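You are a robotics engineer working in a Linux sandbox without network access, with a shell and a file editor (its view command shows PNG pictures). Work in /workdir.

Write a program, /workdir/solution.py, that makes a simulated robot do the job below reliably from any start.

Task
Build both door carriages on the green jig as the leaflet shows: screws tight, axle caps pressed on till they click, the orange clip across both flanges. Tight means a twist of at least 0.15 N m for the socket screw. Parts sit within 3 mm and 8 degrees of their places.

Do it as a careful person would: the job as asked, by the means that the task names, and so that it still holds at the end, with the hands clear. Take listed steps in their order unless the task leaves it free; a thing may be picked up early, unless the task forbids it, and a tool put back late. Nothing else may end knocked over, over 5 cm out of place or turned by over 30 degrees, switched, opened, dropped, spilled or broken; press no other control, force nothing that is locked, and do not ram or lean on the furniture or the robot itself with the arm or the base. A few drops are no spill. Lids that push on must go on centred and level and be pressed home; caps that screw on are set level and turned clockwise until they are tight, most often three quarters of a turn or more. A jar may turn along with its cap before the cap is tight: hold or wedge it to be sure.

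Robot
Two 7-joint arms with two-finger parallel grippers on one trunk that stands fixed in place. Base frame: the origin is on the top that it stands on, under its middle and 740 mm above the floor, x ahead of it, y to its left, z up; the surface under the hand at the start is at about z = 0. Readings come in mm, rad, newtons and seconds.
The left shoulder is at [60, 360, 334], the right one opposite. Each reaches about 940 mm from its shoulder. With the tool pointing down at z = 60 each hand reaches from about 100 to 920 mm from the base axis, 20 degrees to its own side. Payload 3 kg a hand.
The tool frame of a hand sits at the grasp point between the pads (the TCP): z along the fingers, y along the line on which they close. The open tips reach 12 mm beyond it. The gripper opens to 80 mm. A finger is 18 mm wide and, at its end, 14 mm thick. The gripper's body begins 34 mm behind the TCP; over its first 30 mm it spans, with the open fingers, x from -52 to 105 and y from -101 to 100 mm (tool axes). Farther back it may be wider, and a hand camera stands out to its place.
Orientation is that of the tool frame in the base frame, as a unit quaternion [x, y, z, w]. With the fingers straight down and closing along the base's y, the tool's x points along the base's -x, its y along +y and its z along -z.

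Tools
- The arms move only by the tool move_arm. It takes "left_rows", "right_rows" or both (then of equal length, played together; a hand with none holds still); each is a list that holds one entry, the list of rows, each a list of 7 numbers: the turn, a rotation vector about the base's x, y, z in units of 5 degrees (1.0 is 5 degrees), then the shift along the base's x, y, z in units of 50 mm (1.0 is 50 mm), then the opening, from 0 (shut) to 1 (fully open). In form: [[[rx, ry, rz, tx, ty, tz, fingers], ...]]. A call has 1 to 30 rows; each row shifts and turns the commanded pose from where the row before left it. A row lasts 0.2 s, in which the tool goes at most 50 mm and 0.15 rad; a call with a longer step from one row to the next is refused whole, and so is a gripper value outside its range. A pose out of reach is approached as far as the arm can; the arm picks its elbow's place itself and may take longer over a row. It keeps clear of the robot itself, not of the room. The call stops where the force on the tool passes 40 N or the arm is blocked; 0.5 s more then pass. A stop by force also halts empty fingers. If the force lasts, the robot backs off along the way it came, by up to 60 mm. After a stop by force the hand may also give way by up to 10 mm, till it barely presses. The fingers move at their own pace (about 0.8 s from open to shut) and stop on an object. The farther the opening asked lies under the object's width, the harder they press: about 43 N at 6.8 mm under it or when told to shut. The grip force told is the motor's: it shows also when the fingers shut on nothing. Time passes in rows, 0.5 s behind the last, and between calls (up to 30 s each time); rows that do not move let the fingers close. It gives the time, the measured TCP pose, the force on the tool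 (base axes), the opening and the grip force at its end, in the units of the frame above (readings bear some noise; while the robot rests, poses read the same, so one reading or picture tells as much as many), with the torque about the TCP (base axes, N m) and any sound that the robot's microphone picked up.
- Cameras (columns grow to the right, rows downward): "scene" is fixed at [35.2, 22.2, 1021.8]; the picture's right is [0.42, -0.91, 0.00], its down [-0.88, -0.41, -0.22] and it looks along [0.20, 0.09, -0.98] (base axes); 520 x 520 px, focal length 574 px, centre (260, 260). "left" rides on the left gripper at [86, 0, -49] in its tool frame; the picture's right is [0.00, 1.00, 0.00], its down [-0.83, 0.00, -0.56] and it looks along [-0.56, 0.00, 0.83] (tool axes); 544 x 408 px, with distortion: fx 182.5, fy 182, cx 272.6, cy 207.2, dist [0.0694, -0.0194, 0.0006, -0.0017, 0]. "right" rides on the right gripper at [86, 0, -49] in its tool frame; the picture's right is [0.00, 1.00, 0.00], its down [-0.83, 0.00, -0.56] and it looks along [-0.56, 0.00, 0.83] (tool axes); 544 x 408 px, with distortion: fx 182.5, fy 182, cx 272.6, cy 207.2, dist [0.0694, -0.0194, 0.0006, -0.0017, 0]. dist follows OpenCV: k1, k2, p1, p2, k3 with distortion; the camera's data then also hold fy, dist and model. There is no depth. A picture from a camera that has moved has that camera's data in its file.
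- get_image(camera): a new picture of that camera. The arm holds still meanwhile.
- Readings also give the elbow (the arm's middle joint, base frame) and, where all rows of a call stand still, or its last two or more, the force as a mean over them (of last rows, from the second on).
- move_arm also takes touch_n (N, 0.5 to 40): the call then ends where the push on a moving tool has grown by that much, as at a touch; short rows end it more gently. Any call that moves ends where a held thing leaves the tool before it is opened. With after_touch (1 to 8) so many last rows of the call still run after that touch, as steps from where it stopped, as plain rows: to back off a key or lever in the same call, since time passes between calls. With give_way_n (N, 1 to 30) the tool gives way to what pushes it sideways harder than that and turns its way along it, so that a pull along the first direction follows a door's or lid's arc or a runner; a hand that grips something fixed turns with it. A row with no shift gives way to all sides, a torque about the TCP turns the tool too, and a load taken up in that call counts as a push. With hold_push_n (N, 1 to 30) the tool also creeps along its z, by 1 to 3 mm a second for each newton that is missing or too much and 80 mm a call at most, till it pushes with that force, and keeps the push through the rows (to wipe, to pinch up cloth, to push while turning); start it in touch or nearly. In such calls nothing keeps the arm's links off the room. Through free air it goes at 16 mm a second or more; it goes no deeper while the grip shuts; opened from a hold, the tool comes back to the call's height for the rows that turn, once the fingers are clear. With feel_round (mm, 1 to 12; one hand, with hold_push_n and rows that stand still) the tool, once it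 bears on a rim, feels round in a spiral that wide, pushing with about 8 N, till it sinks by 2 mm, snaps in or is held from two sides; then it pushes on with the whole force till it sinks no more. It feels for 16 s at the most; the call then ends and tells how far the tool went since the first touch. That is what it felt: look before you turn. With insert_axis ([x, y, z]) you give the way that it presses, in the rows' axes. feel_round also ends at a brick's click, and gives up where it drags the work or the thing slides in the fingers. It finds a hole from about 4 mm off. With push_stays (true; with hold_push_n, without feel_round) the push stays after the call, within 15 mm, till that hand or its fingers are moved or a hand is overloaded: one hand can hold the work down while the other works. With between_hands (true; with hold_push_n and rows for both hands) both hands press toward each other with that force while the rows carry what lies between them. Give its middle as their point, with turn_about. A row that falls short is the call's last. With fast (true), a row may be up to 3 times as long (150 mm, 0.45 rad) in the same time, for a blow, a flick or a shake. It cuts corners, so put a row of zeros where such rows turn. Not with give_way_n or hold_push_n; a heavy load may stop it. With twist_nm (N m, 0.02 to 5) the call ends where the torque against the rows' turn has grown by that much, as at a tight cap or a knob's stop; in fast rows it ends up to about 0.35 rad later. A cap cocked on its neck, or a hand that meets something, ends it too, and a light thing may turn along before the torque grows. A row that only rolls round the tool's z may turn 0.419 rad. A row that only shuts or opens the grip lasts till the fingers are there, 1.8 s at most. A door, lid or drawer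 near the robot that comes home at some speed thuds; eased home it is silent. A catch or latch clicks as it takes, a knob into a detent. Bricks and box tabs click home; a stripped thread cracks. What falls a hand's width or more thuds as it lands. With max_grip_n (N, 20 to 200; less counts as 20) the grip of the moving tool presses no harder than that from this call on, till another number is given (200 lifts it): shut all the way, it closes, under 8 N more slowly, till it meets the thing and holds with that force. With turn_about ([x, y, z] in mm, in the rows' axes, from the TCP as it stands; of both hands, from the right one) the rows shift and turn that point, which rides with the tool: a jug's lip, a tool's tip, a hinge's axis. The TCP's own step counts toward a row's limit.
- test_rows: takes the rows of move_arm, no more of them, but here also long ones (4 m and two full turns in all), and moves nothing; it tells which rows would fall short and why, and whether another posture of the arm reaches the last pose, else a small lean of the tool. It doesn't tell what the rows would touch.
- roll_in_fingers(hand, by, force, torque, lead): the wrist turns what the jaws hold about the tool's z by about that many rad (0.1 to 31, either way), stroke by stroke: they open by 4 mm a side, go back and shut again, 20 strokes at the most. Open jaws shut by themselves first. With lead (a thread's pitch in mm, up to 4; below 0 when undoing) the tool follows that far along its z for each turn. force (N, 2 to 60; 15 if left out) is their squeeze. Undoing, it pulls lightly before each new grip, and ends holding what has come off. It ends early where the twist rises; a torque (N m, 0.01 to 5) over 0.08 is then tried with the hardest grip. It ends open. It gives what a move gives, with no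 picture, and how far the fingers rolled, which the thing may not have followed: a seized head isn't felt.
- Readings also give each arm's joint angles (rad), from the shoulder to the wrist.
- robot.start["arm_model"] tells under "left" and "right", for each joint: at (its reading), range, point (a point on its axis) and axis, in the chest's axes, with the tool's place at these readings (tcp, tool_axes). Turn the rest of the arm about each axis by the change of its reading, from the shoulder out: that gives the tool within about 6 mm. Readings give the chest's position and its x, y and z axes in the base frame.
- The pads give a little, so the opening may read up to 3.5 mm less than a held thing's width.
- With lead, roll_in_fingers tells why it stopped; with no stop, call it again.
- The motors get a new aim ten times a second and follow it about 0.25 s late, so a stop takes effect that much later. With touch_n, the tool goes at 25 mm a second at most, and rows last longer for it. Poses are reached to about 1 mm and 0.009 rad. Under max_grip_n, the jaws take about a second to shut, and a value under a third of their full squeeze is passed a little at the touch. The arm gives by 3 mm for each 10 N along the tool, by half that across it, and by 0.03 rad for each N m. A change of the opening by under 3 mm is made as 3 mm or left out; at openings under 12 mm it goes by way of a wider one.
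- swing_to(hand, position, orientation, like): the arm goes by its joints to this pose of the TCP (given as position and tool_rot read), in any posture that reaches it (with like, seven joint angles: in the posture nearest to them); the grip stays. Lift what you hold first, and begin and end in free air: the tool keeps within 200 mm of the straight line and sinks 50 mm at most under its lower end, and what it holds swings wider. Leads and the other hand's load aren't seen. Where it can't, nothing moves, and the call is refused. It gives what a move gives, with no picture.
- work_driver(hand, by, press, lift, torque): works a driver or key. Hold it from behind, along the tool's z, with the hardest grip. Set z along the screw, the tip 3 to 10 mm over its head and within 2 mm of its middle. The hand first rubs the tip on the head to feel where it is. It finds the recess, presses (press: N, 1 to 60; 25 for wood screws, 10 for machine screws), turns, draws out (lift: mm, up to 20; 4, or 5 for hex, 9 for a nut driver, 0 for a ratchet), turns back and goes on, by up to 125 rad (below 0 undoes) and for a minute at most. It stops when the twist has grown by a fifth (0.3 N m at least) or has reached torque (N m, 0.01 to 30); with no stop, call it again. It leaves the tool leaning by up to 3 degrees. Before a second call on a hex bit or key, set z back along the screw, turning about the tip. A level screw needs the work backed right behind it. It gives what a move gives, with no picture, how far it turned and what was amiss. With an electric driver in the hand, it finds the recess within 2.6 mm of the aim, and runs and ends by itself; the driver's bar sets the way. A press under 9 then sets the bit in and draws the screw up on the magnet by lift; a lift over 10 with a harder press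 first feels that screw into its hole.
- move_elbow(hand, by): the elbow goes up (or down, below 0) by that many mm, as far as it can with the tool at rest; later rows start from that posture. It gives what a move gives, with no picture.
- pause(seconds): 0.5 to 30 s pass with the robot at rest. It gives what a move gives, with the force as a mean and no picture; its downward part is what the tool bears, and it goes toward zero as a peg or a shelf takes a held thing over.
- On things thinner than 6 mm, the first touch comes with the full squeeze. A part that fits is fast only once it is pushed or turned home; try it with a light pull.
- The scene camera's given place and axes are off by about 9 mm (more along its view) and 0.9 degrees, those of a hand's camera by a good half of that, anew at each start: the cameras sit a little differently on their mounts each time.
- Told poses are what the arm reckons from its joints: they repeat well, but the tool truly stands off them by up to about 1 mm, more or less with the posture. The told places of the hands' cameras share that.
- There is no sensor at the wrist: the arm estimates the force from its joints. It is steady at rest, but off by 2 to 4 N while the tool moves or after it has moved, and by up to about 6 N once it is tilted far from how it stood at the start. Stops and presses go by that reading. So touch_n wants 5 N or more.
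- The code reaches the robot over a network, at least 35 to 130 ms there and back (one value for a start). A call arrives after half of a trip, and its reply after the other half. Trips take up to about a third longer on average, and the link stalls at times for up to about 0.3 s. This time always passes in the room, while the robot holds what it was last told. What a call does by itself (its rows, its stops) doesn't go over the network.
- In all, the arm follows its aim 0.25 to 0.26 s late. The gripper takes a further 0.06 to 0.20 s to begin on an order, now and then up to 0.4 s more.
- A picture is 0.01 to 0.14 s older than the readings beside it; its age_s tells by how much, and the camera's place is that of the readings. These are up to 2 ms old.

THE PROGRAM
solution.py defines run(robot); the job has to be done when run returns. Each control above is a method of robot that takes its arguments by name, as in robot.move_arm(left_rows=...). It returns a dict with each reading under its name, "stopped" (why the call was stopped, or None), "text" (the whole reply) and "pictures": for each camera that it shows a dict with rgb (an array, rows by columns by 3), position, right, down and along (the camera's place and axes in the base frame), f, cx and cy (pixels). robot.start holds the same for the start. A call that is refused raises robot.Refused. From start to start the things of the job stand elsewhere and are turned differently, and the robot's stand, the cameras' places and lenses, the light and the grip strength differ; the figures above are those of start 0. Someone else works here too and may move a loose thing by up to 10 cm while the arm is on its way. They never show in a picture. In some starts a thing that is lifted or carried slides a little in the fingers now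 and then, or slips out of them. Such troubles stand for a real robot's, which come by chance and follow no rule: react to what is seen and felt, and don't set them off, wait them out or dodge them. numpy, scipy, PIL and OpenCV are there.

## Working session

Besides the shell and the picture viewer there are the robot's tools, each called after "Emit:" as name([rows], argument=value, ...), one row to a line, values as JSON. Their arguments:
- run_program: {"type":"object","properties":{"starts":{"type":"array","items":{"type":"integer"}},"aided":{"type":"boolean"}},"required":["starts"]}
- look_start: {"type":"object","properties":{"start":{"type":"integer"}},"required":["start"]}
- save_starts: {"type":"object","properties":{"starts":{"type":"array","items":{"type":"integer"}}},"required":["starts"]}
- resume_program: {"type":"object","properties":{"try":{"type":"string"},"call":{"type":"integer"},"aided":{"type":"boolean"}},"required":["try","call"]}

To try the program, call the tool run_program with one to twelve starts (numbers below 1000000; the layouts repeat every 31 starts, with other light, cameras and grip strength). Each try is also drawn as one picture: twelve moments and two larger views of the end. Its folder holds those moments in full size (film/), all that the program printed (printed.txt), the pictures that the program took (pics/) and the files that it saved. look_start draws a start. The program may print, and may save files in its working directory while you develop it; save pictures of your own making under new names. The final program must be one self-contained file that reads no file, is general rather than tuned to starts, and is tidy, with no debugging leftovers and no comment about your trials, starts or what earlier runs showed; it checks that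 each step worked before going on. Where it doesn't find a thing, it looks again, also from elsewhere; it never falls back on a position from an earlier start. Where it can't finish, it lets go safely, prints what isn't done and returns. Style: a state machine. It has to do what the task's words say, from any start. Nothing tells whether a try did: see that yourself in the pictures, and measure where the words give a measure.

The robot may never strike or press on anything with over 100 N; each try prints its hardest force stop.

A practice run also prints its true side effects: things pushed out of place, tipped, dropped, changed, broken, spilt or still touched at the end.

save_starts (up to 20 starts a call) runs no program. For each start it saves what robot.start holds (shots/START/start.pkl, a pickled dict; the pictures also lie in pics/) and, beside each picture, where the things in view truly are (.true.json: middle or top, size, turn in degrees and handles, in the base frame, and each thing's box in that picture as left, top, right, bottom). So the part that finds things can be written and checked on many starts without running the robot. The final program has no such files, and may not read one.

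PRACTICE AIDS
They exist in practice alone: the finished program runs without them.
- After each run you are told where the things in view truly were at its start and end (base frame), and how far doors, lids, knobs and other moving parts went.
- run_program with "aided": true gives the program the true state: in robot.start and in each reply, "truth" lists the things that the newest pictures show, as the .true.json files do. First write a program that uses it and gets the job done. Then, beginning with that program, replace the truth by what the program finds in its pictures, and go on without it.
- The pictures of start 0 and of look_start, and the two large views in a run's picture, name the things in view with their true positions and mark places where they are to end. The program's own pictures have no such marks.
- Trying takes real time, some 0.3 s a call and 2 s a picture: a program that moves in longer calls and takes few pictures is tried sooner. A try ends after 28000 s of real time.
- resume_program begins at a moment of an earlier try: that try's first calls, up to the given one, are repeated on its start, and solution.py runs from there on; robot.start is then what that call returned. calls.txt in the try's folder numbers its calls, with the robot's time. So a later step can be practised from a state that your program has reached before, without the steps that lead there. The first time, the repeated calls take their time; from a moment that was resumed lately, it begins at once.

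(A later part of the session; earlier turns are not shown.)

```bash
cd /workdir; cat src/70_plan.py
```

```text
# -------------------------------------------------------------------------------------------- planning

@dataclass(eq=False)
class Place:
    """Where one part belongs: at its anchors, which are points on the places that carry it."""
    name: str
    kind: Kind
    anchors: list
    entry: float = 0.0                          # how far above its seat the part first meets what carries it
    drop: float = 0.0                           # how far above its seat it is let go
    part: Thing = None
    turned: float = 0.0                         # degrees by which its screw has been turned
    done: bool = False

    @property
    def seat(self):
        poses = [carrier.pose for carrier, _ in self.anchors]
        points = np.array([carry(pose, point) for pose, (_, point) in zip(poses, self.anchors)])
        along = points[-1] - points[0] if len(points) > 1 else poses[0][:3, 0]
        return frame(*points.mean(0), np.degrees(np.arctan2(along[1], along[0])))

    @property
    def pose(self):
        return self.part.pose if self.part else self.seat

    @property
    def hover(self):
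        """How far above its seat the part is clear of everything on the jig."""
        return 58 - self.seat[2, 3]


def lay_out(jig):
    """All places, in the leaflet's order."""
    base = Place('jig', JIG, [], part=jig)
    brackets = [Place(f'{side} bracket', BRACKET, [(base, (x, 1, 18))], 10) for side, x in (('left', -75), ('right', 75))]
    blocks = [Place(f'block on the {on.name}', BLOCK, [(on, (0, 7, 4))], 6) for on in brackets]
    screws = [Place(f'screw in the {on.name}', SCREW, [(on, (0, -13.5, 0))], 14, 2.2) for on in blocks]
    axles = [(f'{side} axle of the {on.name}', on, x) for on in brackets for side, x in (('left', -37), ('right', 37))]
    wheels = [Place(f'wheel on the {name}', WHEEL, [(on, (x, 15.5, 6))], 19.5, 3.5) for name, on, x in axles]
    caps = [Place(f'cap on the {name}', CAP, [(on, (x, 15.5, 19))], 7) for name, on, x in axles]
    clip = Place('clip', CLIP, [(brackets[0], (43, -31.5, 15)), (brackets[1], (-43, -31.5, 15))], 11)
    return brackets + blocks + screws + wheels + caps + [clip]


@dataclass
class Site:
    """A spot for the fingers on a part that lies in its usual way, in the frame of the top under it."""
    pose: np.ndarray                            # the fingers close along its y
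    width: float
    cost: float = 0.0
    fits: bool = True                           # whether the part can go to its place in this grip


SITES = {
    BRACKET: [Site(frame(x, -31.5, 12.5 + 2 * (x != 0)), 4, abs(x) / 8, abs(x) < 30) for x in (0, -26, 26, -46, 46)],
    BLOCK: [Site(frame(0, y, 8, 90), 22, abs(y) / 3) for y in (0, -14, 14)]
    + [Site(frame(z=8), 51, 2, False), Site(frame(0, -6, 7, roll=90), 14, 2, False)],
    SCREW: [Site(frame(21.6, 0, 6.2), 13), Site(frame(13, 0, 6.2, 90), 27, 3, False)],
    WHEEL: [Site(frame(0, 0, 6.5, yaw), 34) for yaw in range(0, 180, 15)] + [Site(frame(z=6, roll=90), 12, 2, False)],
    CAP: [Site(frame(0, 0, 6.5, yaw), 16) for yaw in range(0, 180, 15)] + [Site(frame(z=6, roll=90), 12, 2, False)],
    CLIP: [Site(frame(x, 0, 8), 14, abs(x) / 6, abs(x) < 20) for x in (0, -15, 15, -34, 34)]
    + [Site(frame(x, 0, 9, roll=90), 18, 2, False) for x in (0, -34, 34)],
}
LANDINGS = {        # ways to let a stray part go: its axis, that axis's angle from upright, leeway, turns still needed
    BRACKET: [(2, 0, 30, 0), (2, 90, 20, 1)],
    BLOCK: [(2, 0, 25, 0), (0, 0, 20, 1), (0, 180, 20, 1)],
    SCREW: [(2, 79, 35, 0)],
    WHEEL: [(2, 0, 45, 0), (2, 180, 45, 0)],
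    CAP: [(2, 0, 33, 0), (2, 90, 22, 1)],
    CLIP: [(2, 0, 15, 0), (0, 0, 3, 1), (0, 180, 3, 1)],
}


@dataclass
class Manner:
    """A family of grips that is tried at each site."""
    tilts: tuple
    skews: tuple = (0,)                         # degrees by which the closing fingers may turn the part
    lifts: tuple = (0, 2.5)                     # how far above the site the fingers may stay
    shorts: tuple = (0,)                        # how far short of the site they may stay
    spares: tuple = (15, 7)                     # how much wider than the part they open
    swivels: tuple = (0.0,)                     # how far the elbow is swung aside
    rise: float = 55.0                          # how far back from the grip the way in begins
    slack: float = 0.0                          # how much nearer than usual the hand may come to its own arm
    least: float = 0.0                          # the room that has to be left beyond the usual margins


FITTING = Manner((0, 11, -11), lifts=(0,))
FITTING_SCREW = Manner((45, 41, 49), lifts=(0,))
PLAIN = Manner((0, 11, -11, 22, -22, 34, 45, 53, -45), skews=(0, 22, -22))
CRAMPED = Manner((0, -20, 20, 34, 45, 50, 53, 56), (0, 18, -18, 36, -36), (0,), (0, 2.5, 5), (8,), (0, 0.5, -0.5),
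                 rise=35, slack=13, least=-1.2)
PINCH = np.array([4.0, 8.0])                    # how far the TCP stays behind a site along the fingers, and above it
SHOVE = 55.0                                    # how far a part is pushed to get it into the open
TURN_COST = 30.0                                # of each further turn that a stray part needs
STROKE = 72.0                                   # degrees that the fingers can turn a screw between flange and block


def loosened(width):
    """The opening at which the fingers just let go of a part."""
    return max(width + 6.5, 13.0)


def lowest(tilt):
    """How low over a top the TCP of a tilted tool can be."""
    lean = np.radians(tilt)
    return max(1.2 + TIP * np.cos(lean) + 9 * abs(np.sin(lean)), 15.2 + 1.25 * (tilt - 53))


def backed_off(poses, by):
    """Tool poses drawn back, half along the fingers and half upward."""
    return shifted(poses, by * unit(UP - poses[..., :3, 2]))


@dataclass
class Grip:
    """One way for one arm to take a part, or else to shove it."""
    arm: Arm
    thing: Thing
    manner: Manner
    local: np.ndarray                           # the tool in the frame of the top under the part
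    held: np.ndarray                            # the part in the tool frame, once the fingers have closed
    width: float
    opening: float
    cost: float
    shove: np.ndarray = None                    # the shift by which the shut fingers push the part
    posture: np.ndarray = None                  # at the hover

    @property
    def pose(self):
        return self.thing.ground @ self.local

    @property
    def hover(self):
        return backed_off(self.pose, self.manner.rise)

    @property
    def load(self):
        return Thing(self.thing.kind, self.held)


def ways_to_hold(thing, manner):
    """For each grip in that manner the tool pose, the part's pose in it, its width, the room to add, and a cost."""
    kind, fitting = thing.kind, manner in (FITTING, FITTING_SCREW)
    flips, ideal = ((0,), 45) if manner is FITTING_SCREW else ((0, 180), 0)
    lifts = PLAIN.lifts if thing.pose[2, 3] > 8 else manner.lifts
    for site in SITES[kind]:
        spot = thing.lie @ inverse(kind.rest) @ site.pose
        point, yaw, slope = spot[:3, 3], np.degrees(np.arctan2(-spot[0, 1], spot[1, 1])), np.degrees(np.arcsin(spot[2, 1].clip(-1, 1)))
        if abs(slope) > 27 or fitting and not site.fits:
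            continue
        turnable = site.fits if kind is SCREW else kind.period or abs(thing.lie[2, 2]) < 0.8
        for skew in manner.skews if turnable else (0,):
            turned = frame(*point, yaw + skew) @ inverse(frame(*point, yaw, roll=slope)) @ thing.lie
            for flip, tilt, lift, short in itertools.product(flips, manner.tilts, lifts, manner.shorts):
                if short > 3 and abs(tilt) > 25 and kind is not WHEEL:
                    continue
                back = PINCH[0] * np.sin(np.radians(tilt)) + np.copysign(short, tilt)
                height = max(point[2] + PINCH[1], lowest(tilt)) + lift
                local = frame(*point[:2], height, yaw + flip + skew) @ tool_frame(back, 0, 0, 0, tilt)
                cost = site.cost + abs(tilt - ideal) / 5 + (abs(skew) + abs(slope)) / 3 + 1.5 * (lift + short)
                yield local, inverse(local) @ turned, site.width, abs(skew) / 2, cost


TILTS = np.array([tool_frame(0, 0, 0, 0, tilt) for tilt in range(-60, 57, 2)])


def landing(load):
    """How best to lay a stray part down: a cost, the turns still needed then, and its pose over the table."""
    poses = TILTS @ load.pose
    low = carry(poses, load.kind.skin)[..., 2].min(1)
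    hand = np.minimum(carry(TILTS, FINGER)[..., 2].min(1), (carry(TILTS, PALM[:, :3])[..., 2] - PALM[:, 3] - 3).min(1))
    fall = np.maximum(low - hand + 0.7, 0)
    options = [(3 * TURN_COST + 20 * np.abs(TILTS[:, 2, 0]), 3)]
    for axis, angle, leeway, turns in LANDINGS[load.kind]:
        off = np.abs(np.degrees(np.arccos(poses[:, 2, axis].clip(-1, 1))) - angle) / leeway
        options.append((np.where(off < 1, turns * TURN_COST + 18 * off ** 2, np.inf), turns))
    costs, turns = min(((costs + fall + np.maximum(fall - 5, 0) ** 2, turns) for costs, turns in options),
                       key=lambda option: option[0].min())
    best = np.argmin(costs)
    return costs[best], turns, shifted(poses[best], (fall - low)[best] * UP)


class Planner:
    """Chooses grips, poses over the jig, free spots and viewpoints that the arms can reach without touching."""

    def __init__(self, room):
        self.room = room
        self.spoilt = []                        # tool poses from which a try came to nothing

    @contextmanager
    def trying(self, pose):
        """If what is done from this tool pose ends in trouble, others are preferred from then on."""
        try:
            yield
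        except Trouble as trouble:
            if not isinstance(trouble, Dropped):
                self.spoilt.append(pose)
            raise

    def effort(self, arm, postures, poses):
        """A cost for going to each posture: for the way, for a long reach, and for having failed there."""
        start = arm.joints if arm is self.room.working else arm.parking
        cost = 0.5 * norm((postures - start) * [1, 1, 1, 1, 1, 1, 0.5]) + 1.5 * (arm is not self.room.working)
        cost += np.maximum(norm((poses[:, :3, 3] - arm.chain.shoulder)[:, :2]) - 650, 0) / 60
        for pose in self.spoilt:
            cost += 7 * ((norm(poses[:, :3, 3] - pose[:3, 3]) < 25) & (norm(turn_between(poses, pose)) < 0.3))
        return cost

    def free(self, arm, poses, opening, load=None, skip=(), seeds=None, swivel=0.0, slack=0.0):
        """Postures for the tool poses, and the room around each; far below 0 where one is out of reach."""
        postures, fine = arm.chain.solve(poses, seeds, swivel)
        room = np.full(len(poses), -FAR)
        if fine.any():
            room[fine] = self.room.clearance(arm, postures[fine], opening, load, skip, slack)
        return postures, room

    def neighbours(self, thing, within, skip=()):
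        return [other for other in self.room.obstacles if other is not thing and other not in skip
                and other.distance(thing.skin).min() < within]

    def grips(self, thing, manner, skip=()):
        """The grips on a part that touch nothing else, the best first."""
        ways, found = list(ways_to_hold(thing, manner)), []
        for arm, spare, swivel in itertools.product(self.room.arms, manner.spares, manner.swivels):
            grips = [Grip(arm, thing, manner, local, held, width, max(width + spare + more, 13),
                          cost + 2.5 * (spare < 10) + 4 * abs(swivel)) for local, held, width, more, cost in ways]
            for size in {(grip.width, grip.opening) for grip in grips}:
                found += self.sift([grip for grip in grips if (grip.width, grip.opening) == size], skip, swivel)
        if thing.astray is not None:
            for grip in found:
                grip.cost += landing(grip.load)[0]
        elif len(manner.skews) > 1:
            for other in self.neighbours(thing, 0.4 * thing.kind.radius, skip):
                least = min(other.distance(thing.skin).min(), 1) - 0.5
                found = [grip for grip in found if other.distance(carry(grip.pose @ grip.held, thing.kind.skin)).min() > least]
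        return sorted(found, key=lambda grip: grip.cost)

    def sift(self, grips, skip=(), swivel=0.0):
        """Those of some grips, all of one arm and one size, that have room."""
        arm, thing, opening, manner = grips[0].arm, grips[0].thing, grips[0].opening, grips[0].manner
        slack = manner.slack
        poses = thing.ground @ np.array([grip.local for grip in grips])
        low, room = self.free(arm, poses, opening, None, skip, None, swivel, slack)
        good = np.flatnonzero(room >= manner.least)
        if not len(good):
            return []
        hovers = backed_off(poses[good], manner.rise)
        high, above = self.free(arm, hovers, opening, None, skip, low[good], swivel, slack)
        on_the_way = self.room.clearance(arm, 0.7 * low[good] + 0.3 * high, opening, None, skip, slack)
        others = [self.room.clearance(arm, low[good], width, None, [thing, *skip], slack) for width in (grips[0].width, opening)]
        costs = self.effort(arm, high, hovers) + 0.6 * np.maximum(7 - np.min(others, 0), 0)
        for index, posture, cost in zip(good, high, costs):
            grips[index].posture, grips[index].cost = posture, grips[index].cost + cost
        return [grips[index] for index in good[np.min([above - 2, on_the_way, *others], 0) >= manner.least]]

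    def shoves(self, thing):
        """Ways to push a part into the open with the shut fingers."""
        others, ground, ways, found = self.neighbours(thing, 150), thing.ground, [], []
        for angle in range(0, 360, 15):
            way = frame(yaw=angle)[:3, 0]
            rooms = [min((other.distance(thing.skin + way * step).min() for other in others), default=FAR)
                     for step in np.linspace(0, SHOVE, 7)]
            if min(rooms) < min(rooms[0] - 1, 3) or rooms[-1] < min(rooms[0] + 8, FAR):
                continue
            for yaw, tilt, aside in itertools.product(range(0, 360, 90), CRAMPED.tilts, (0, 4, -4)):
                pose = tool_frame(0, 0, ground[2, 3] + lowest(tilt), angle + yaw, tilt)
                tips = carry(pose, np.vstack([FINGER, FINGER * [1, -1, 1]]))
                tips, edge = (tips[tips[:, 2] < top] for top in (thing.skin[:, 2].max() + 3, ground[2, 3] + 5))
                pose[:2, 3] = (thing.middle - edge.mean(0) + aside * np.cross(UP, way))[:2]
                behind = (thing.skin @ way).min() - ((tips + pose[:3, 3] * [1, 1, 0]) @ way).max() - 3
                cost = 22 + abs(tilt) / 5 + abs(aside) - min(rooms[-1], 50) / 4
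                ways.append((inverse(ground) @ shifted(pose, behind * way), cost, (SHOVE + 3) * way))
        for arm in self.room.arms if ways else []:
            for grip in self.sift([Grip(arm, thing, CRAMPED, local, LEVEL, 0, 0, cost, shove) for local, cost, shove in ways]):
                poses = np.array([shifted(grip.pose, grip.shove * share) for share in (0.25, 0.5, 0.75, 1)])
                poses = np.array([*poses, backed_off(poses[-1], 20)])
                room = self.free(arm, poses, 0, None, [thing], [grip.posture] * len(poses), slack=CRAMPED.slack)[1]
                if room.min() >= CRAMPED.least:
                    found.append(grip)
        return found

    def last_resort(self, thing):
        """The best cramped grip or shove that the robot can reach, or None."""
        grips = sorted(self.grips(thing, CRAMPED) + self.shoves(thing), key=lambda grip: grip.cost)
        return next((grip for grip in grips[:150] if grip.arm.reaches(grip.pose)), None)

    def seating(self, arm, load, width, place, least=0.0):
        """The best pose for the tool with the part on its seat: cost, turn of the part, and posture above it."""
        turns = np.arange(0, 360, load.kind.period or 15)
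        if not load.kind.period:
            turns = turns - heading(inverse(load.pose) @ frame(yaw=90)) + 90
        poses = np.array([place.seat @ frame(yaw=turn) @ inverse(load.pose) for turn in turns])
        low, room = self.free(arm, shifted(poses, (place.drop + 3.5 * (load.kind is SCREW)) * UP), loosened(width))
        hovers = shifted(poses, place.hover * UP)
        high, above = self.free(arm, hovers, width, load, seeds=low)
        across = np.abs(poses[:, :3, 1] @ place.seat[:3, 1])
        askew = {WHEEL: 1 - across, CAP: 1 - across, SCREW: across}.get(load.kind, 0)
        costs = 0.4 * self.effort(arm, high, hovers) + 3 * askew + 0.2 * np.maximum(10 - above, 0) - 3 * np.minimum(room, 0)
        costs[np.minimum(room, above) < least] = np.inf
        best = np.argmin(costs)
        return costs[best], turns[best], high[best]

    def direct(self, thing, place):
        """The best grip in which the part can go straight to its place, or None."""
        if thing.astray is not None:
            return None
        best, seatings = None, {}
        for grip in self.grips(thing, FITTING_SCREW if thing.kind is SCREW else FITTING):
            if best and grip.cost > best.cost:
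                break
            load = grip.load
            key = grip.arm, np.round(load.pose[:3, 0 if load.kind.period else 2:], 1).tobytes()
            if key not in seatings:
                seatings[key] = self.seating(grip.arm, load, grip.width, place)[0]
            grip.cost += seatings[key]
            if grip.cost < (best.cost if best else np.inf):
                best = grip
        return best

    def fetch(self, parts, place):
        """The best grip on one of the parts, and whether that part can go straight to the place in it."""
        grips = [grip for grip in (self.direct(part, place) for part in parts) if grip]
        if grips:
            return min(grips, key=lambda grip: grip.cost), True
        grips = [grip for part in parts for grip in self.grips(part, PLAIN)[:1]]
        grips = grips or [grip for grip in map(self.clear_way, parts) if grip]
        grips = grips or [grip for grip in map(self.last_resort, parts) if grip]
        return min(grips, key=lambda grip: grip.cost, default=None), False

    def will_be_stranded(self, thing, places):
        """Whether the parts that go on before it would leave no room to take this one."""
        room, now = self.room, (self.room.fitted, self.room.loose)
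        before = places[:max(k for k, place in enumerate(places) if place.kind is thing.kind)]
        room.fitted = [Thing(place.kind, place.pose) for place in before]
        room.loose = [other for other in room.loose if other is thing or all(other.kind is not place.kind for place in before)]
        stranded = not self.grips(thing, FITTING) and not self.grips(thing, PLAIN)
        room.fitted, room.loose = now
        return stranded

    def wrench(self, screw, block):
        """Arm, tool pose and posture above it, for turning the screw with the finger tips."""
        options = []
        for arm, flip in itertools.product(self.room.arms, (90, -90)):
            pose = tool_frame(*screw[:2, 3], block[2, 3] + 30.5, heading(block) + flip)
            poses = np.array([pose @ frame(z=-up, yaw=turn) for up in (35, 0) for turn in (0, -STROKE / 2, STROKE / 2)])
            postures, fine = arm.chain.solve(poses)
            postures, fine = arm.chain.solve(poses, postures[[0] * len(poses)])
            if fine.all():
                tight = np.maximum(6 - self.room.clearance(arm, postures[:3], 19), 0).max()
                options.append((self.effort(arm, postures[:1], poses[:1])[0] + tight, arm, pose, postures[0]))
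        if not options:
            raise Trouble('the screw is out of reach')
        return min(options, key=lambda option: option[0])[1:]

    def thumb(self, top):
        """Arm, tool pose and posture above it, for pressing on a level top with the tips of the shut fingers."""
        poses = np.array([tool_frame(*top[:2, 3], top[2, 3] + TIP, heading(top) + yaw) for yaw in range(0, 360, 45)])
        options = []
        for arm in self.room.arms:
            postures, room = self.free(arm, shifted(poses, 35 * UP), 13)
            room = np.minimum(room, self.free(arm, shifted(poses, 2 * UP), 0, seeds=postures)[1])
            costs = self.effort(arm, postures, poses)
            options += [(costs[index], arm, poses[index], postures[index]) for index in np.flatnonzero(room >= 0)]
        if not options:
            raise Trouble('the cap is out of reach')
        return min(options, key=lambda option: option[0])[1:]

    def clear_way(self, thing):
        """A grip on a loose part without which the fingers could get at the thing, or None."""
        return next((grip for other in self.neighbours(thing, 45) if other in self.room.loose
                     and self.grips(thing, PLAIN, [other]) for grip in self.grips(other, PLAIN)), None)

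    def open_spots(self, arm, kind):
        """Some spots of bare table, the handiest first."""
        here, jig = arm.pose[:3, 3], self.room.jig.middle
        spots = np.array([(x, y, 6) for x in range(130, 540, 20) for y in jig[1] + np.arange(-340, 341, 20)])
        spots = spots[np.abs(spots[:, 1]) < 430]
        room = np.min([thing.distance(spots) for thing in self.room.obstacles], 0) - kind.radius
        costs = norm(spots - here) / 200 + norm(spots - jig) / 150 + np.maximum(55 - room, 0) / 10
        costs[room < 12] = np.inf
        while np.isfinite(costs.min()):
            spot = spots[np.argmin(costs)]
            costs[norm(spots - spot) < 50] = np.inf
            yield spot

    def lay_down(self, grip, place):
        """Tool pose, posture above it, and the part as it will lie, for laying it where it is well taken again."""
        arm, kind, load, fallback = grip.arm, grip.thing.kind, grip.arm.load, None
        _, turns, lie = (0, 0, kind.rest) if grip.thing.astray is None else landing(load)
        lie = shifted(lie, -carry(lie, kind.middle) * [1, 1, 0])
        lie = shifted(lie, max(0.5 - carry(lie @ inverse(load.pose), FINGER)[:, 2].min(), 0) * UP)
        for spot in itertools.islice(self.open_spots(arm, kind), 14):
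            poses = np.array([frame(*spot[:2], 0, yaw) @ lie @ inverse(load.pose) for yaw in range(0, 360, 30)])
            low, below = self.free(arm, shifted(poses, 3 * UP), loosened(grip.width) + 6, load)
            high, above = self.free(arm, backed_off(poses, 25), grip.width, load, seeds=low)
            efforts = self.effort(arm, high, poses) + 0.4 * np.maximum(8 - below, 0)
            for index in [index for index in np.argsort(efforts) if min(below[index], above[index]) >= 0.5][:4]:
                lying = settled(Thing(kind, poses[index] @ load.pose), right=not turns)
                fallback = fallback or (poses[index], high[index], lying)
                again = self.grips(lying, PLAIN)[:1] if turns else filter(None, [self.direct(lying, place)])
                if any(grip.cost < max(9, turns * TURN_COST) for grip in again):
                    return poses[index], high[index], lying
        if fallback is None:
            raise Trouble(f'no free spot for the {kind.name}')
        return fallback

    def vantage(self, point, distance, unlike):
        """Arm, tool pose and posture for a clear look at a point, from other sides than the views unlike; or None."""
        best = np.inf, None
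        for arm in self.room.arms:
            turns = np.array([tool_frame(0, 0, 0, yaw, tilt) for yaw in range(0, 360, 30) for tilt in (15, 0, 32, -15)])
            sights = turns[:, :3, :3] @ unit(np.array([-0.45, 0, 0.89]))
            eyes = point - distance * sights
            poses = shifted(turns, eyes - turns[:, :3, :3] @ EYE)
            postures, room = self.free(arm, poses, arm.opening, arm.load)
            costs = self.effort(arm, postures, poses) + 0.3 * np.maximum(15 - room, 0) + 4 * sights[:, 2] + 4
            solid = self.room.fixtures + self.room.body + [other.foot for other in self.room.arms]
            for index in np.flatnonzero(room > 3):
                cost = costs[index] + 8 * any(thing.hides(point[None] + 5 * UP, eyes[index])[0] for thing in solid)
                cost += sum(30 * max(0.7 - norm(unit(view.eye - point) + sights[index]), 0) for view in unlike)
                if cost < best[0]:
                    best = cost, (arm, poses[index], postures[index])
        return best[1]
```

```bash
cd /workdir; cat tmp/x6.py; echo ------; cat tmp/x3.py; echo -----; cat dev/lg.sh dev/brief.sh; ls runs | tail -20; ls start0/pics
```

```text
def _run(robot):
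    j = restore(robot, '033_start1', 410); arm = j.arms[1]; j.arm = j.room.working = arm
    T = lambda r: r['left_wrist_torque'][2]
    def yaw():
        o = robot.get_image(camera='left'); c = [t for t in o['truth'] if t['name'] == 'socket screw' and t['centre'][1] < -150]
        return c and (c[0]['yaw'], c[0]['centre'][2])
    def mean(s=3): return T(robot.pause(seconds=s))
    def wind(j, start):
        arm.settle(shifted(start, 14 * UP)); arm.feel(start, 9)
        print('pause3', [mean() for _ in range(6)]); print('pause1', [mean(1) for _ in range(6)]); print('rows', [T(robot.move_arm(**arm.rows([STILL] * 8))) for _ in range(6)])
        print(robot.pause(seconds=2)['text'])
        print('yaw', yaw())
        for k in range(14):
            arm.grip(0); arm.roll(STROKE); arm.grip(19); arm.roll(-STROKE)
            if gap(arm.pose, start)[0] > 1: arm.line(start)
        print('yaw', yaw())
        for k in range(3):
            z = mean(); arm.grip(0); out = [f'zero {z:.2f} shut {mean():.2f}']
            for s in range(9):
                arm.roll(8); t = mean(); out.append(f'{t:.2f}/{yaw()[0]:.0f}')
            arm.grip(19); out.append(f'open {mean():.2f} {yaw()}'); arm.roll(-STROKE); print(*out)
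        raise Trouble('x')
    Job.wind = wind
    j.step(State.TIGHTEN)
------

# ---- experiment: forced drops
XR = {'rng': None, 'n': Counter()}
_move = Arm.move
def move(s, poses, rests=0):
    j = CTX['job']
    if XR['rng'] is None: XR['rng'] = np.random.default_rng(int(abs(s.link.robot.start['right_position'][1]) * 100 + abs(s.link.robot.start['left_position'][0]) * 10))
    g = XR['rng']
    if s.load and CTX['state'] == 'CARRY' and len(poses) > 5 and XR['n'][s.load.kind] < {CAP: 3, WHEEL: 1, BRACKET: 1, BLOCK: 1, SCREW: 1, CLIP: 1}[s.load.kind] and g.random() < 0.7:
        k = int(g.integers(2, len(poses))); XR['n'][s.load.kind] += 1
        _move(s, poses[:k]); load = s.load; w = s.opening
        say('  XX forced drop', load.kind.name, r1(carry(s.pose, load.middle)))
        s.load = None; s.order = w + 7
        s.send(poses[k:k + 2]); s.order = 0.0; s.load = load; s.play([STILL])
        say('  XX still held?'); poses = poses[k + 2:]
    if len(poses): _move(s, poses, rests)
Arm.move = move
-----
#!/bin/bash
# lg.sh run from to
awk -v a=$2 -v b=$3 '{ if (match($0,/#[0-9]+/)) n=substr($0,RSTART+1,RLENGTH-1)+0; if (n>=a && n<=b) print }' /workdir/runs/$1/log.txt | sed -E 's/stopped in row [0-9]* \([a-z]* hand\)://; s/; the commanded.*//; s/the force on the tool changed by as much as was asked/TOUCH/; s/the torque grew by the amount asked/TWIST/; s/move_ //; s/^ +/ /; s/-0\.0/0/g; s/\.0([],])/\1/g; s/, /,/g' | cut -c1-200
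#!/bin/bash
# brief.sh run from to : states, grips, troubles
/workdir/dev/lg.sh $1 $2 $3 | grep "^==\|grip \|TROUBLE\|locate\|XX\|REFUSED" | grep -v "^== CHOOSE\|^== RECOVER" | sed -E 's/^== ([A-Z]+) .* (#[0-9]+)$/\1\2/; s/ shove False//; s/ astray False//; s/ cpu [0-9.]+//' | awk '/^[A-Z]+#/{printf "%s ", $0; n=1; next} {if(n)print ""; n=0; print}'; echo
031_start37
031_start38
031_start40
031_start41
032_start11
032_start2
032_start3
032_start4
032_start7
032_start8
033_start0
033_start1
033_start10
033_start5
033_start6
033_start9
034_start0
035_start6
036_start1
037_start1
000_left.json
000_left.png
000_right.json
000_right.png
000_scene.json
000_scene.png
```

```bash
cd /workdir; cat src/55_room.py; cat runs/037_start1/printed.txt | head -40; cat runs/036_start1/printed.txt | head -60
```

```text
# ------------------------------------------------------------------------------------------------ room

FAR = 30.0                      # clearances are worked out up to this distance
UNSEEN = Kind('unseen things', [Box((-100, -900, 0), (900, 900, 108))])
UNSEEN_LEAFLET = Kind('unseen leaflet', [Box((0, -700, -300), (400, 700, 310))])


class Room:
    """What is known of the things around the robot, and how much room they leave to an arm."""

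    def __init__(self):
        self.arms, self.working = [], None
        self.body = [Thing(POST, frame()), Thing(MAST, frame(-12, 0, 103, pitch=-10.5))]
        self.fixtures = [Thing(UNSEEN, frame()), Thing(UNSEEN_LEAFLET, frame(470) @ LEAN)]
        self.jig = None
        self.loose = []                         # parts that lie about
        self.fitted = []                        # parts that are in their places on the jig
        self.traces = []                        # spots near which a part went missing
        self.mirages = []                       # what was taken for a part and turned out to be none

    @property
    def things(self):
        return self.fixtures + self.loose + self.fitted + ([self.jig] if self.jig else [])

    @property
    def obstacles(self):
        return self.things + self.body + [arm.foot for arm in self.arms]

    def learn_fixtures(self, views):
        """Finds the jig, the leaflet and the key in its holder; tells whether they were all there."""
        jig, key = find_fixture(JIG, views), find_fixture(KEY, views)
        leaflet = find_leaflet(views)
        if jig is None or leaflet is None:
            return False
        for camera in {view.camera for view in views}:
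            own = [view for view in views if view.camera is camera]
            camera.shift = camera.shift + (jig.pose - fit_edges(jig, own, ON_TOP, rough=(3,))[0])[:3, 3] * [1, 1, 0]
        for view in views:
            view.remount()
        if jig.pose[0, 1] < 0:
            jig.pose = jig.pose @ frame(yaw=180)            # the side for the flanges is marked toward the robot
        self.jig, upright = jig, leaflet.pose @ inverse(LEAN)
        self.fixtures = [leaflet, Thing(STAND, upright), Thing(WALL, frame(upright[0, 3])), Thing(TABS, jig.pose)]
        if key is None:
            return False
        near = sorted(views, key=lambda view: norm(view.eye - key.middle))[:6]
        fits = [fit_edges(Thing(HOLDER, key.pose @ frame(yaw=yaw)), near, ON_TOP / 2, [key], fine=(5, 3, 2, 1.5))
                for yaw in (0, 180)]
        self.fixtures += [key, Thing(HOLDER, max(fits, key=lambda fit: fit[1])[0])]
        return True

    def ground(self, view, pixel):
        """Height of the top that a thing seen at this pixel lies on."""
        for thing in self.things:
            if thing.kind in (JIG, BRACKET, BLOCK, CLIP, WHEEL, HOLDER) and thing not in self.fitted:
                base = thing.kind.solids[-1 if thing.kind is WHEEL else 0]
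                top = carry(thing.pose, base.corners)[:, 2].max()
                spot = view.land(pixel, top + 5)[0] - 5 * UP
                if base.distance(carry(inverse(thing.pose), spot)) < 1.5:
                    return top
        return 0.0

    def usable(self, view, parts):
        """Mask of the pixels that show neither the robot nor the fixtures nor these parts."""
        hidden = cover(view, self.fixtures + self.body + parts + [arm.foot for arm in self.arms], 2)
        for ball in view.others:
            points = ball[:3] + ball[3] * ROUND
            if view.depth(points).min() > 10:
                view.paint(hidden, points)
        return view.open & (1 - hidden)

    def observe(self, view):
        """Brings the list of loose parts up to date with a picture; gives the parts that it shows."""
        strays = [thing for thing in self.loose if thing.astray is not None]
        usable, shown = self.usable(view, self.fitted + strays), []
        for kind in PARTS:
            known = [thing for thing in self.loose if thing.kind is kind and thing not in strays]
            solid = [thing for thing in self.things if thing.kind is not kind]
            ground = self.ground if kind is SCREW else self.table_or_jig
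            sightings = [seen for seen in spot_things(view, kind, usable, ground, solid)
                         if seen.sound and not (kind is SCREW and beyond_table(view, seen.thing))]
            for seen in sorted(sightings, key=lambda seen: -seen.score):
                same = min(known, key=lambda thing: norm(thing.middle - seen.thing.middle), default=None)
                apart = np.inf if same is None else norm(same.middle - seen.thing.middle)
                if apart > max(0.7 * kind.radius, 24 * (kind is SCREW)) + 3:
                    self.suspect(seen.thing)
                    shown.append(seen.thing)
                    continue
                if seen.thing.doubt < 1.2 * same.doubt or apart > 2 + 2 * seen.thing.doubt:
                    alike = [seen.thing.pose @ frame(yaw=yaw) for yaw in range(0, 360, kind.period or 360)]
                    same.pose, same.doubt = min(alike, key=lambda pose: gap(pose, same.pose)[1]), seen.thing.doubt
                known.remove(same)
                shown.append(same)
            for thing in known:
                if self.is_gone(thing, view, usable):
                    self.loose.remove(thing)
                    self.traces.append(thing.middle)
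            if kind is BRACKET:
                usable &= 1 - cover(view, [thing for thing in shown if thing.kind is kind]) * (view.colour('black') < 0.2)
        return shown

    def suspect(self, thing):
        """Notes something that may be a part, for a closer look."""
        if all(other.kind is not thing.kind or norm(other.middle - thing.middle) > 20 for other in self.mirages):
            thing.checked = False
            self.loose.append(thing)

    def find_clue(self, view, kind):
        """Notes the largest patch of a kind's colour that no known thing accounts for."""
        _, colour, usable = self.sight(view, kind)
        count = len(self.loose)
        patches = blobs(cv2.morphologyEx(np.uint8(colour > 0.5) & usable, cv2.MORPH_OPEN, np.ones((3, 3))))
        for pixels in sorted(patches, key=len, reverse=True):
            spot = blob_spot(view, kind, pixels, self.table_or_jig, 0.22)
            if spot is not None and len(self.loose) == count:
                thing = Thing(kind, shifted(kind.rest, spot - carry(kind.rest, kind.middle)))
                if not beyond_table(view, thing):
                    self.suspect(thing)

    def sight(self, view, kind):
        """The view, its fit to the colour of a kind, and the pixels in which a lost part of that kind would show."""
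        colour, parts = view.colour(kind.colour), self.loose + self.fitted
        alike = [part for part in parts if part.kind is kind or (kind, part.kind) == (BRACKET, WHEEL)]
        usable = self.usable(view, alike)
        if kind is WHEEL:                       # it is a little yellower than the steel, where there is no glare
            usable &= view.smooth.min(2) < 235
            steel = cover(view, [part for part in parts if part.kind is BRACKET]) & usable & (colour > 0.5)
            if steel.sum() > 200:
                warmth = view.hues.sum(0)
                colour = colour * ramp(warmth - np.median(warmth[steel > 0]), 0.03, 0.075)
        solid = binary_fill_holes(cv2.morphologyEx(np.uint8(colour > 0.5), cv2.MORPH_OPEN, np.ones((3, 3))))
        return view, np.maximum(colour, solid & (colour <= 0.5)), usable

    def refit(self, thing, view, play, rough=(), axes=np.eye(3)):
        """The thing's pose in a close view, and how well the view bears out its edges and its colour."""
        held = [Thing(arm.load.kind, view.tool @ arm.load.pose) for arm in self.arms if arm.load]
        blockers = [other for other in self.things + held if other is not thing and gap(other.pose, thing.pose)[0] > 0.01]
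        pose, support = fit_edges(thing, [view], play, blockers, axes, rough)
        return Sighting(Thing(thing.kind, pose), *rate(view, Thing(thing.kind, pose), view.open), support)

    def table_or_jig(self, view, pixel):
        top = self.jig.kind.solids[0]
        on_jig = top.distance(carry(inverse(self.jig.pose), view.land(pixel, top.high[2] + 6)[0] - 6 * UP)) < 0.1
        return top.high[2] if on_jig else 0.0

    def is_gone(self, thing, view, usable):
        """Whether the view looks well at the thing's place and does not show it there."""
        if norm(thing.middle - view.eye) > 330 or not view.shows(thing.middle[None])[0]:
            return False
        others = [other for other in self.loose if other is not thing and other.hides(thing.middle[None], view.eye)[0]]
        outline, shown = rate(view, thing, usable)
        return not others and shown > 0.7 and outline < (0.4 if norm(thing.middle - view.eye) < 200 else 0.1)

    @staticmethod
    def hand_balls(opening, load):
        """Fingers, carried part and gripper in the tool frame, swollen by the room that each of them needs."""
        finger = FINGER + [0, opening / 2, 0]
        small = [finger, finger * [1, -1, 1]] + ([] if load is None else [load.skin[::len(load.kind.skin) // 70 + 1]])
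        small = np.vstack(small)
        return np.c_[small, np.full(len(small), 1.0)], PALM + [0, 0, 0, 3]

    def clearance(self, arm, joints, opening, load=None, skip=(), slack=0.0):
        """For each posture, the room left around the arm in mm; below 0 it is too close to something.

        An arm that is not the one at work is judged as if the other arm had been parked for it.
        The margin that it keeps from its own links is less by the slack.
        """
        poses, limbs = arm.chain.limbs(joints)
        small, palm = self.hand_balls(opening, load)
        hand = np.vstack([small, palm])
        centres = np.concatenate([carry(poses, hand[:, :3]), limbs[:, :, :3]], 1)
        radii = np.r_[hand[:, 3], limbs[0, :, 3] + 5]
        big = slice(len(small), None)
        room = np.full(centres.shape[:2], FAR)
        room[:, big] = np.minimum(centres[:, big, 2] - radii[big], FAR)
        room[:, :len(small)][centres[:, :len(small), 2] < -0.5] = -FAR
        for thing in self.obstacles:
            if thing in skip:
                continue
            reach = thing.kind.radius + thing.kind.margin + radii + FAR
            near = ((centres - thing.middle) ** 2).sum(-1) < reach ** 2
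            if thing is arm.foot:
                near[:, len(hand):len(hand) + 16] = False
            if near.any():
                left = thing.distance(centres[near]) - np.broadcast_to(radii, near.shape)[near]
                room[near] = np.minimum(room[near], left + slack * (thing is arm.foot))
        least = room.min(1)
        palms = slice(len(small), len(hand))
        apart = norm(centres[:, palms, None] - limbs[:, None, :9, :3]) - radii[palms, None] - limbs[0, :9, 3]
        least = np.minimum(least, apart.min((1, 2)) - 16 + slack)
        for other in self.arms:
            if other is not arm:
                balls = other.balls(other.parking if other is self.working else other.joints)
                balls = balls[norm(balls[:, None, :3] - centres[:, -30::2].reshape(-1, 3)).min(1) < 330]
                if len(balls):
                    apart = norm(centres[:, big, None] - balls[:, :3]) - radii[big, None] - balls[:, 3]
                    least = np.minimum(least, apart.min((1, 2)) - 15)
        return least


def beyond_table(view, thing):
    """Whether what looks like a thing on the table has the grey floor around it."""
    around = thing.middle + (thing.kind.radius + 10) * ROUND[ROUND[:, 2] == 0]
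    floor = view.sample(np.maximum(view.colour('grey'), view.colour('black')), around)[view.shows(around)]
    return thing.middle[2] < 10 and floor.sum() > 0.55 * len(floor)


def find_fixture(kind, views):
    """The one thing of its kind that stands on the table, fitted to all views."""
    sightings = [seen for view in views for seen in spot_things(view, kind, view.open, lambda *_: 0.0)]
    best = sorted(sightings, key=lambda seen: -seen.score * seen.shown)[:3]
    fits = [fit_edges(seen.thing, views, ON_TOP, rough=(6, 3)) for seen in best if seen.outline > 0.6]
    return Thing(kind, max(fits, key=lambda fit: fit[1])[0]) if fits else None


def find_leaflet(views):
    """The leaflet, from where its paper ends at the bottom and at the sides."""
    across, up = np.linspace(-190, 190, 16), np.linspace(30, 130, 4)
    inside = carry(LEAN, [(0, y, 14) for y in across] + [(0, 196 * side, z) for z in up for side in BOTH])
    outside = np.vstack([[(-14, y, 0) for y in across], carry(LEAN, [(0, 224 * side, z) for z in up for side in BOTH])])
    places = np.array([(x, y, 0) for x in range(440, 660, 8) for y in range(-340, 400, 12)], float)
    votes = np.zeros(len(places))
    for view in views:
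        if view.eye[0] > 250 and view.pose[0, 2] > 0.1:
            image = (2 * view.colour('paper') - 1) * view.open
            for points, sign in ((inside, 1), (outside, -1)):
                votes += sign * view.sample(image, (places[:, None] + points).reshape(-1, 3)).reshape(len(places), -1).sum(1)
    if votes.max() < 40:
        return None
    start = Thing(LEAFLET, frame(*places[votes.argmax()]) @ LEAN)
    near = [view for view in views if norm(view.eye - start.pose[:3, 3]) < 480]
    return Thing(LEAFLET, fit_edges(start, near, ON_TOP * 2, rough=(14, 8, 4), fine=())[0])
pause3 [0.19, 0.2, 0.2, 0.21, 0.21, 0.21]
pause1 [0.21, 0.2, 0.2, 0.21, 0.2, 0.21]
rows [0.2, 0.2, 0.21, 0.21, 0.21, 0.21]
clock: 705.5
left_position: [310.0, -194.3, 52.9]
left_tool_rot: [0.951, 0.31, -0.004, -0.002]
left_wrist_force: [-0.3, 2.6, -1.4]
left_mean force: [-0.41, 2.54, -1.5]
left_wrist_torque: [-0.36, -0.15, 0.21]
left_opening: 19.6
left_finger_force: 0.2
left_joint angles: [1.084, 0.616, 0.061, 1.974, -0.056, 0.557, -1.328]
left_elbow: [172.9, 136.9, 543.8]
right_position: [245.0, -654.6, 269.6]
right_tool_rot: [0.484, 0.875, 0.002, 0.0]
right_wrist_force: [0.2, -2.8, -1.9]
right_mean force: [0.29, -2.83, -1.89]
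right_wrist_torque: [0.36, 0.12, 0.0]
right_opening: 18.5
right_finger_force: 0.1
right_joint angles: [-1.014, -0.546, 0.003, 2.777, 0.005, 0.913, -0.005]
right_elbow: [11.0, -280.1, 646.9]
chest position: [-0.1, 0.1, 334.0]
chest axes: [[1.0, 0.0, 0.0], [0.0, 1.0, 0.0], [0.0, 0.0, 1.0]]
yaw (-20.0, 35.0)
yaw (115.0, 32.0)
zero 0.15 shut 0.18 0.13/120 0.15/112 0.18/104 0.12/95 -0.01/88 0.19/79 0.12/71 0.20/63 0.11/55 open 0.02 (55.0, 31.0)
zero 0.16 shut 0.16 0.11/59 0.09/51 0.20/43 0.10/35 0.29/27 0.05/19 -0.03/11 0.02/3 -0.04/-5 open -0.06 (-5.0, 31.0)
zero 0.11 shut 0.13 0.11/-1 0.04/-9 0.12/-17 0.11/-25 0.07/-32 0.11/-38 0.17/-43 0.16/-43 0.16/-44 open 0.05 (-43.0, 31.0)
clock 947 real 446 cpu 1 calls 510 stage 0 search 0 inspect 0 shove 0 approach 0
#510 TIGHTEN screw: x
. turned 72 g 40.3 before 0.220 after 0.010 open 0.150
. turned 72 g 39.9 before 0.060 after 0.230 open 0.110
. turned 72 g 39.9 before 0.110 after 0.120 open 0.100
T turned 16 g 39.9 before -0.180 after 0.180 open 0.180
. turned 73 g 40.0 before 0.210 after 0.170 open 0.100
. turned 72 g 39.8 before -0.080 after 0.080 open 0.040
. turned 72 g 39.3 before 0.040 after -0.010 open -0.010
. turned 72 g 39.8 before 0.060 after 0.100 open 0.110
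. turned 73 g 40.0 before 0.150 after 0.120 open 0.120
. turned 73 g 39.8 before 0.280 after 0.040 open 0.090
. turned 72 g 40.1 before 0.080 after 0.060 open 0.110
. turned 72 g 40.2 before 0.040 after 0.010 open -0.040
. turned 72 g 40.9 before 0.000 after 0.190 open 0.170
. turned 72 g 39.8 before 0.080 after 0.130 open 0.080
. turned 72 g 40.6 before 0.170 after 0.020 open 0.090
. turned 72 g 40.3 before 0.090 after 0.090 open 0.090
. turned 72 g 40.1 before 0.150 after 0.150 open 0.040
. turned 72 g 40.4 before 0.210 after 0.370 open 0.190
. turned 73 g 40.6 before 0.240 after 0.270 open 0.190
T turned 53 g 40.2 before 0.040 after 0.090 open 0.060
T turned 58 g 40.2 before 0.070 after 0.590 open 0.290
. turned 73 g 39.8 before 0.120 after 0.160 open 0.020
T turned 4 g 39.8 before 0.170 after 0.270 open 0.070
. turned 72 g 40.0 before 0.240 after 0.190 open 0.110
. turned 73 g 40.0 before 0.310 after 0.120 open 0.000
. turned 72 g 39.9 before 0.330 after 0.320 open 0.150
T turned 4 g 39.9 before 0.070 after 0.230 open 0.040
. turned 72 g 39.7 before 0.230 after 0.280 open 0.090
T turned 5 g 40.5 before 0.100 after 0.160 open 0.090
T turned 4 g 40.3 before 0.150 after 0.390 open 0.200
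. turned 72 g 40.0 before 0.310 after 0.170 open 0.060
T turned 0 g 39.8 before 0.160 after 0.390 open 0.060
T turned 12 g 39.9 before 0.110 after 0.080 open 0.080
. turned 72 g 40.2 before 0.340 after 0.330 open 0.190
clock 834 real 264 cpu 1 calls 558 stage 0 search 0 inspect 0 shove 0 approach 0
#558 TIGHTEN screw: the screw in the block on the right bracket did not get tight
```

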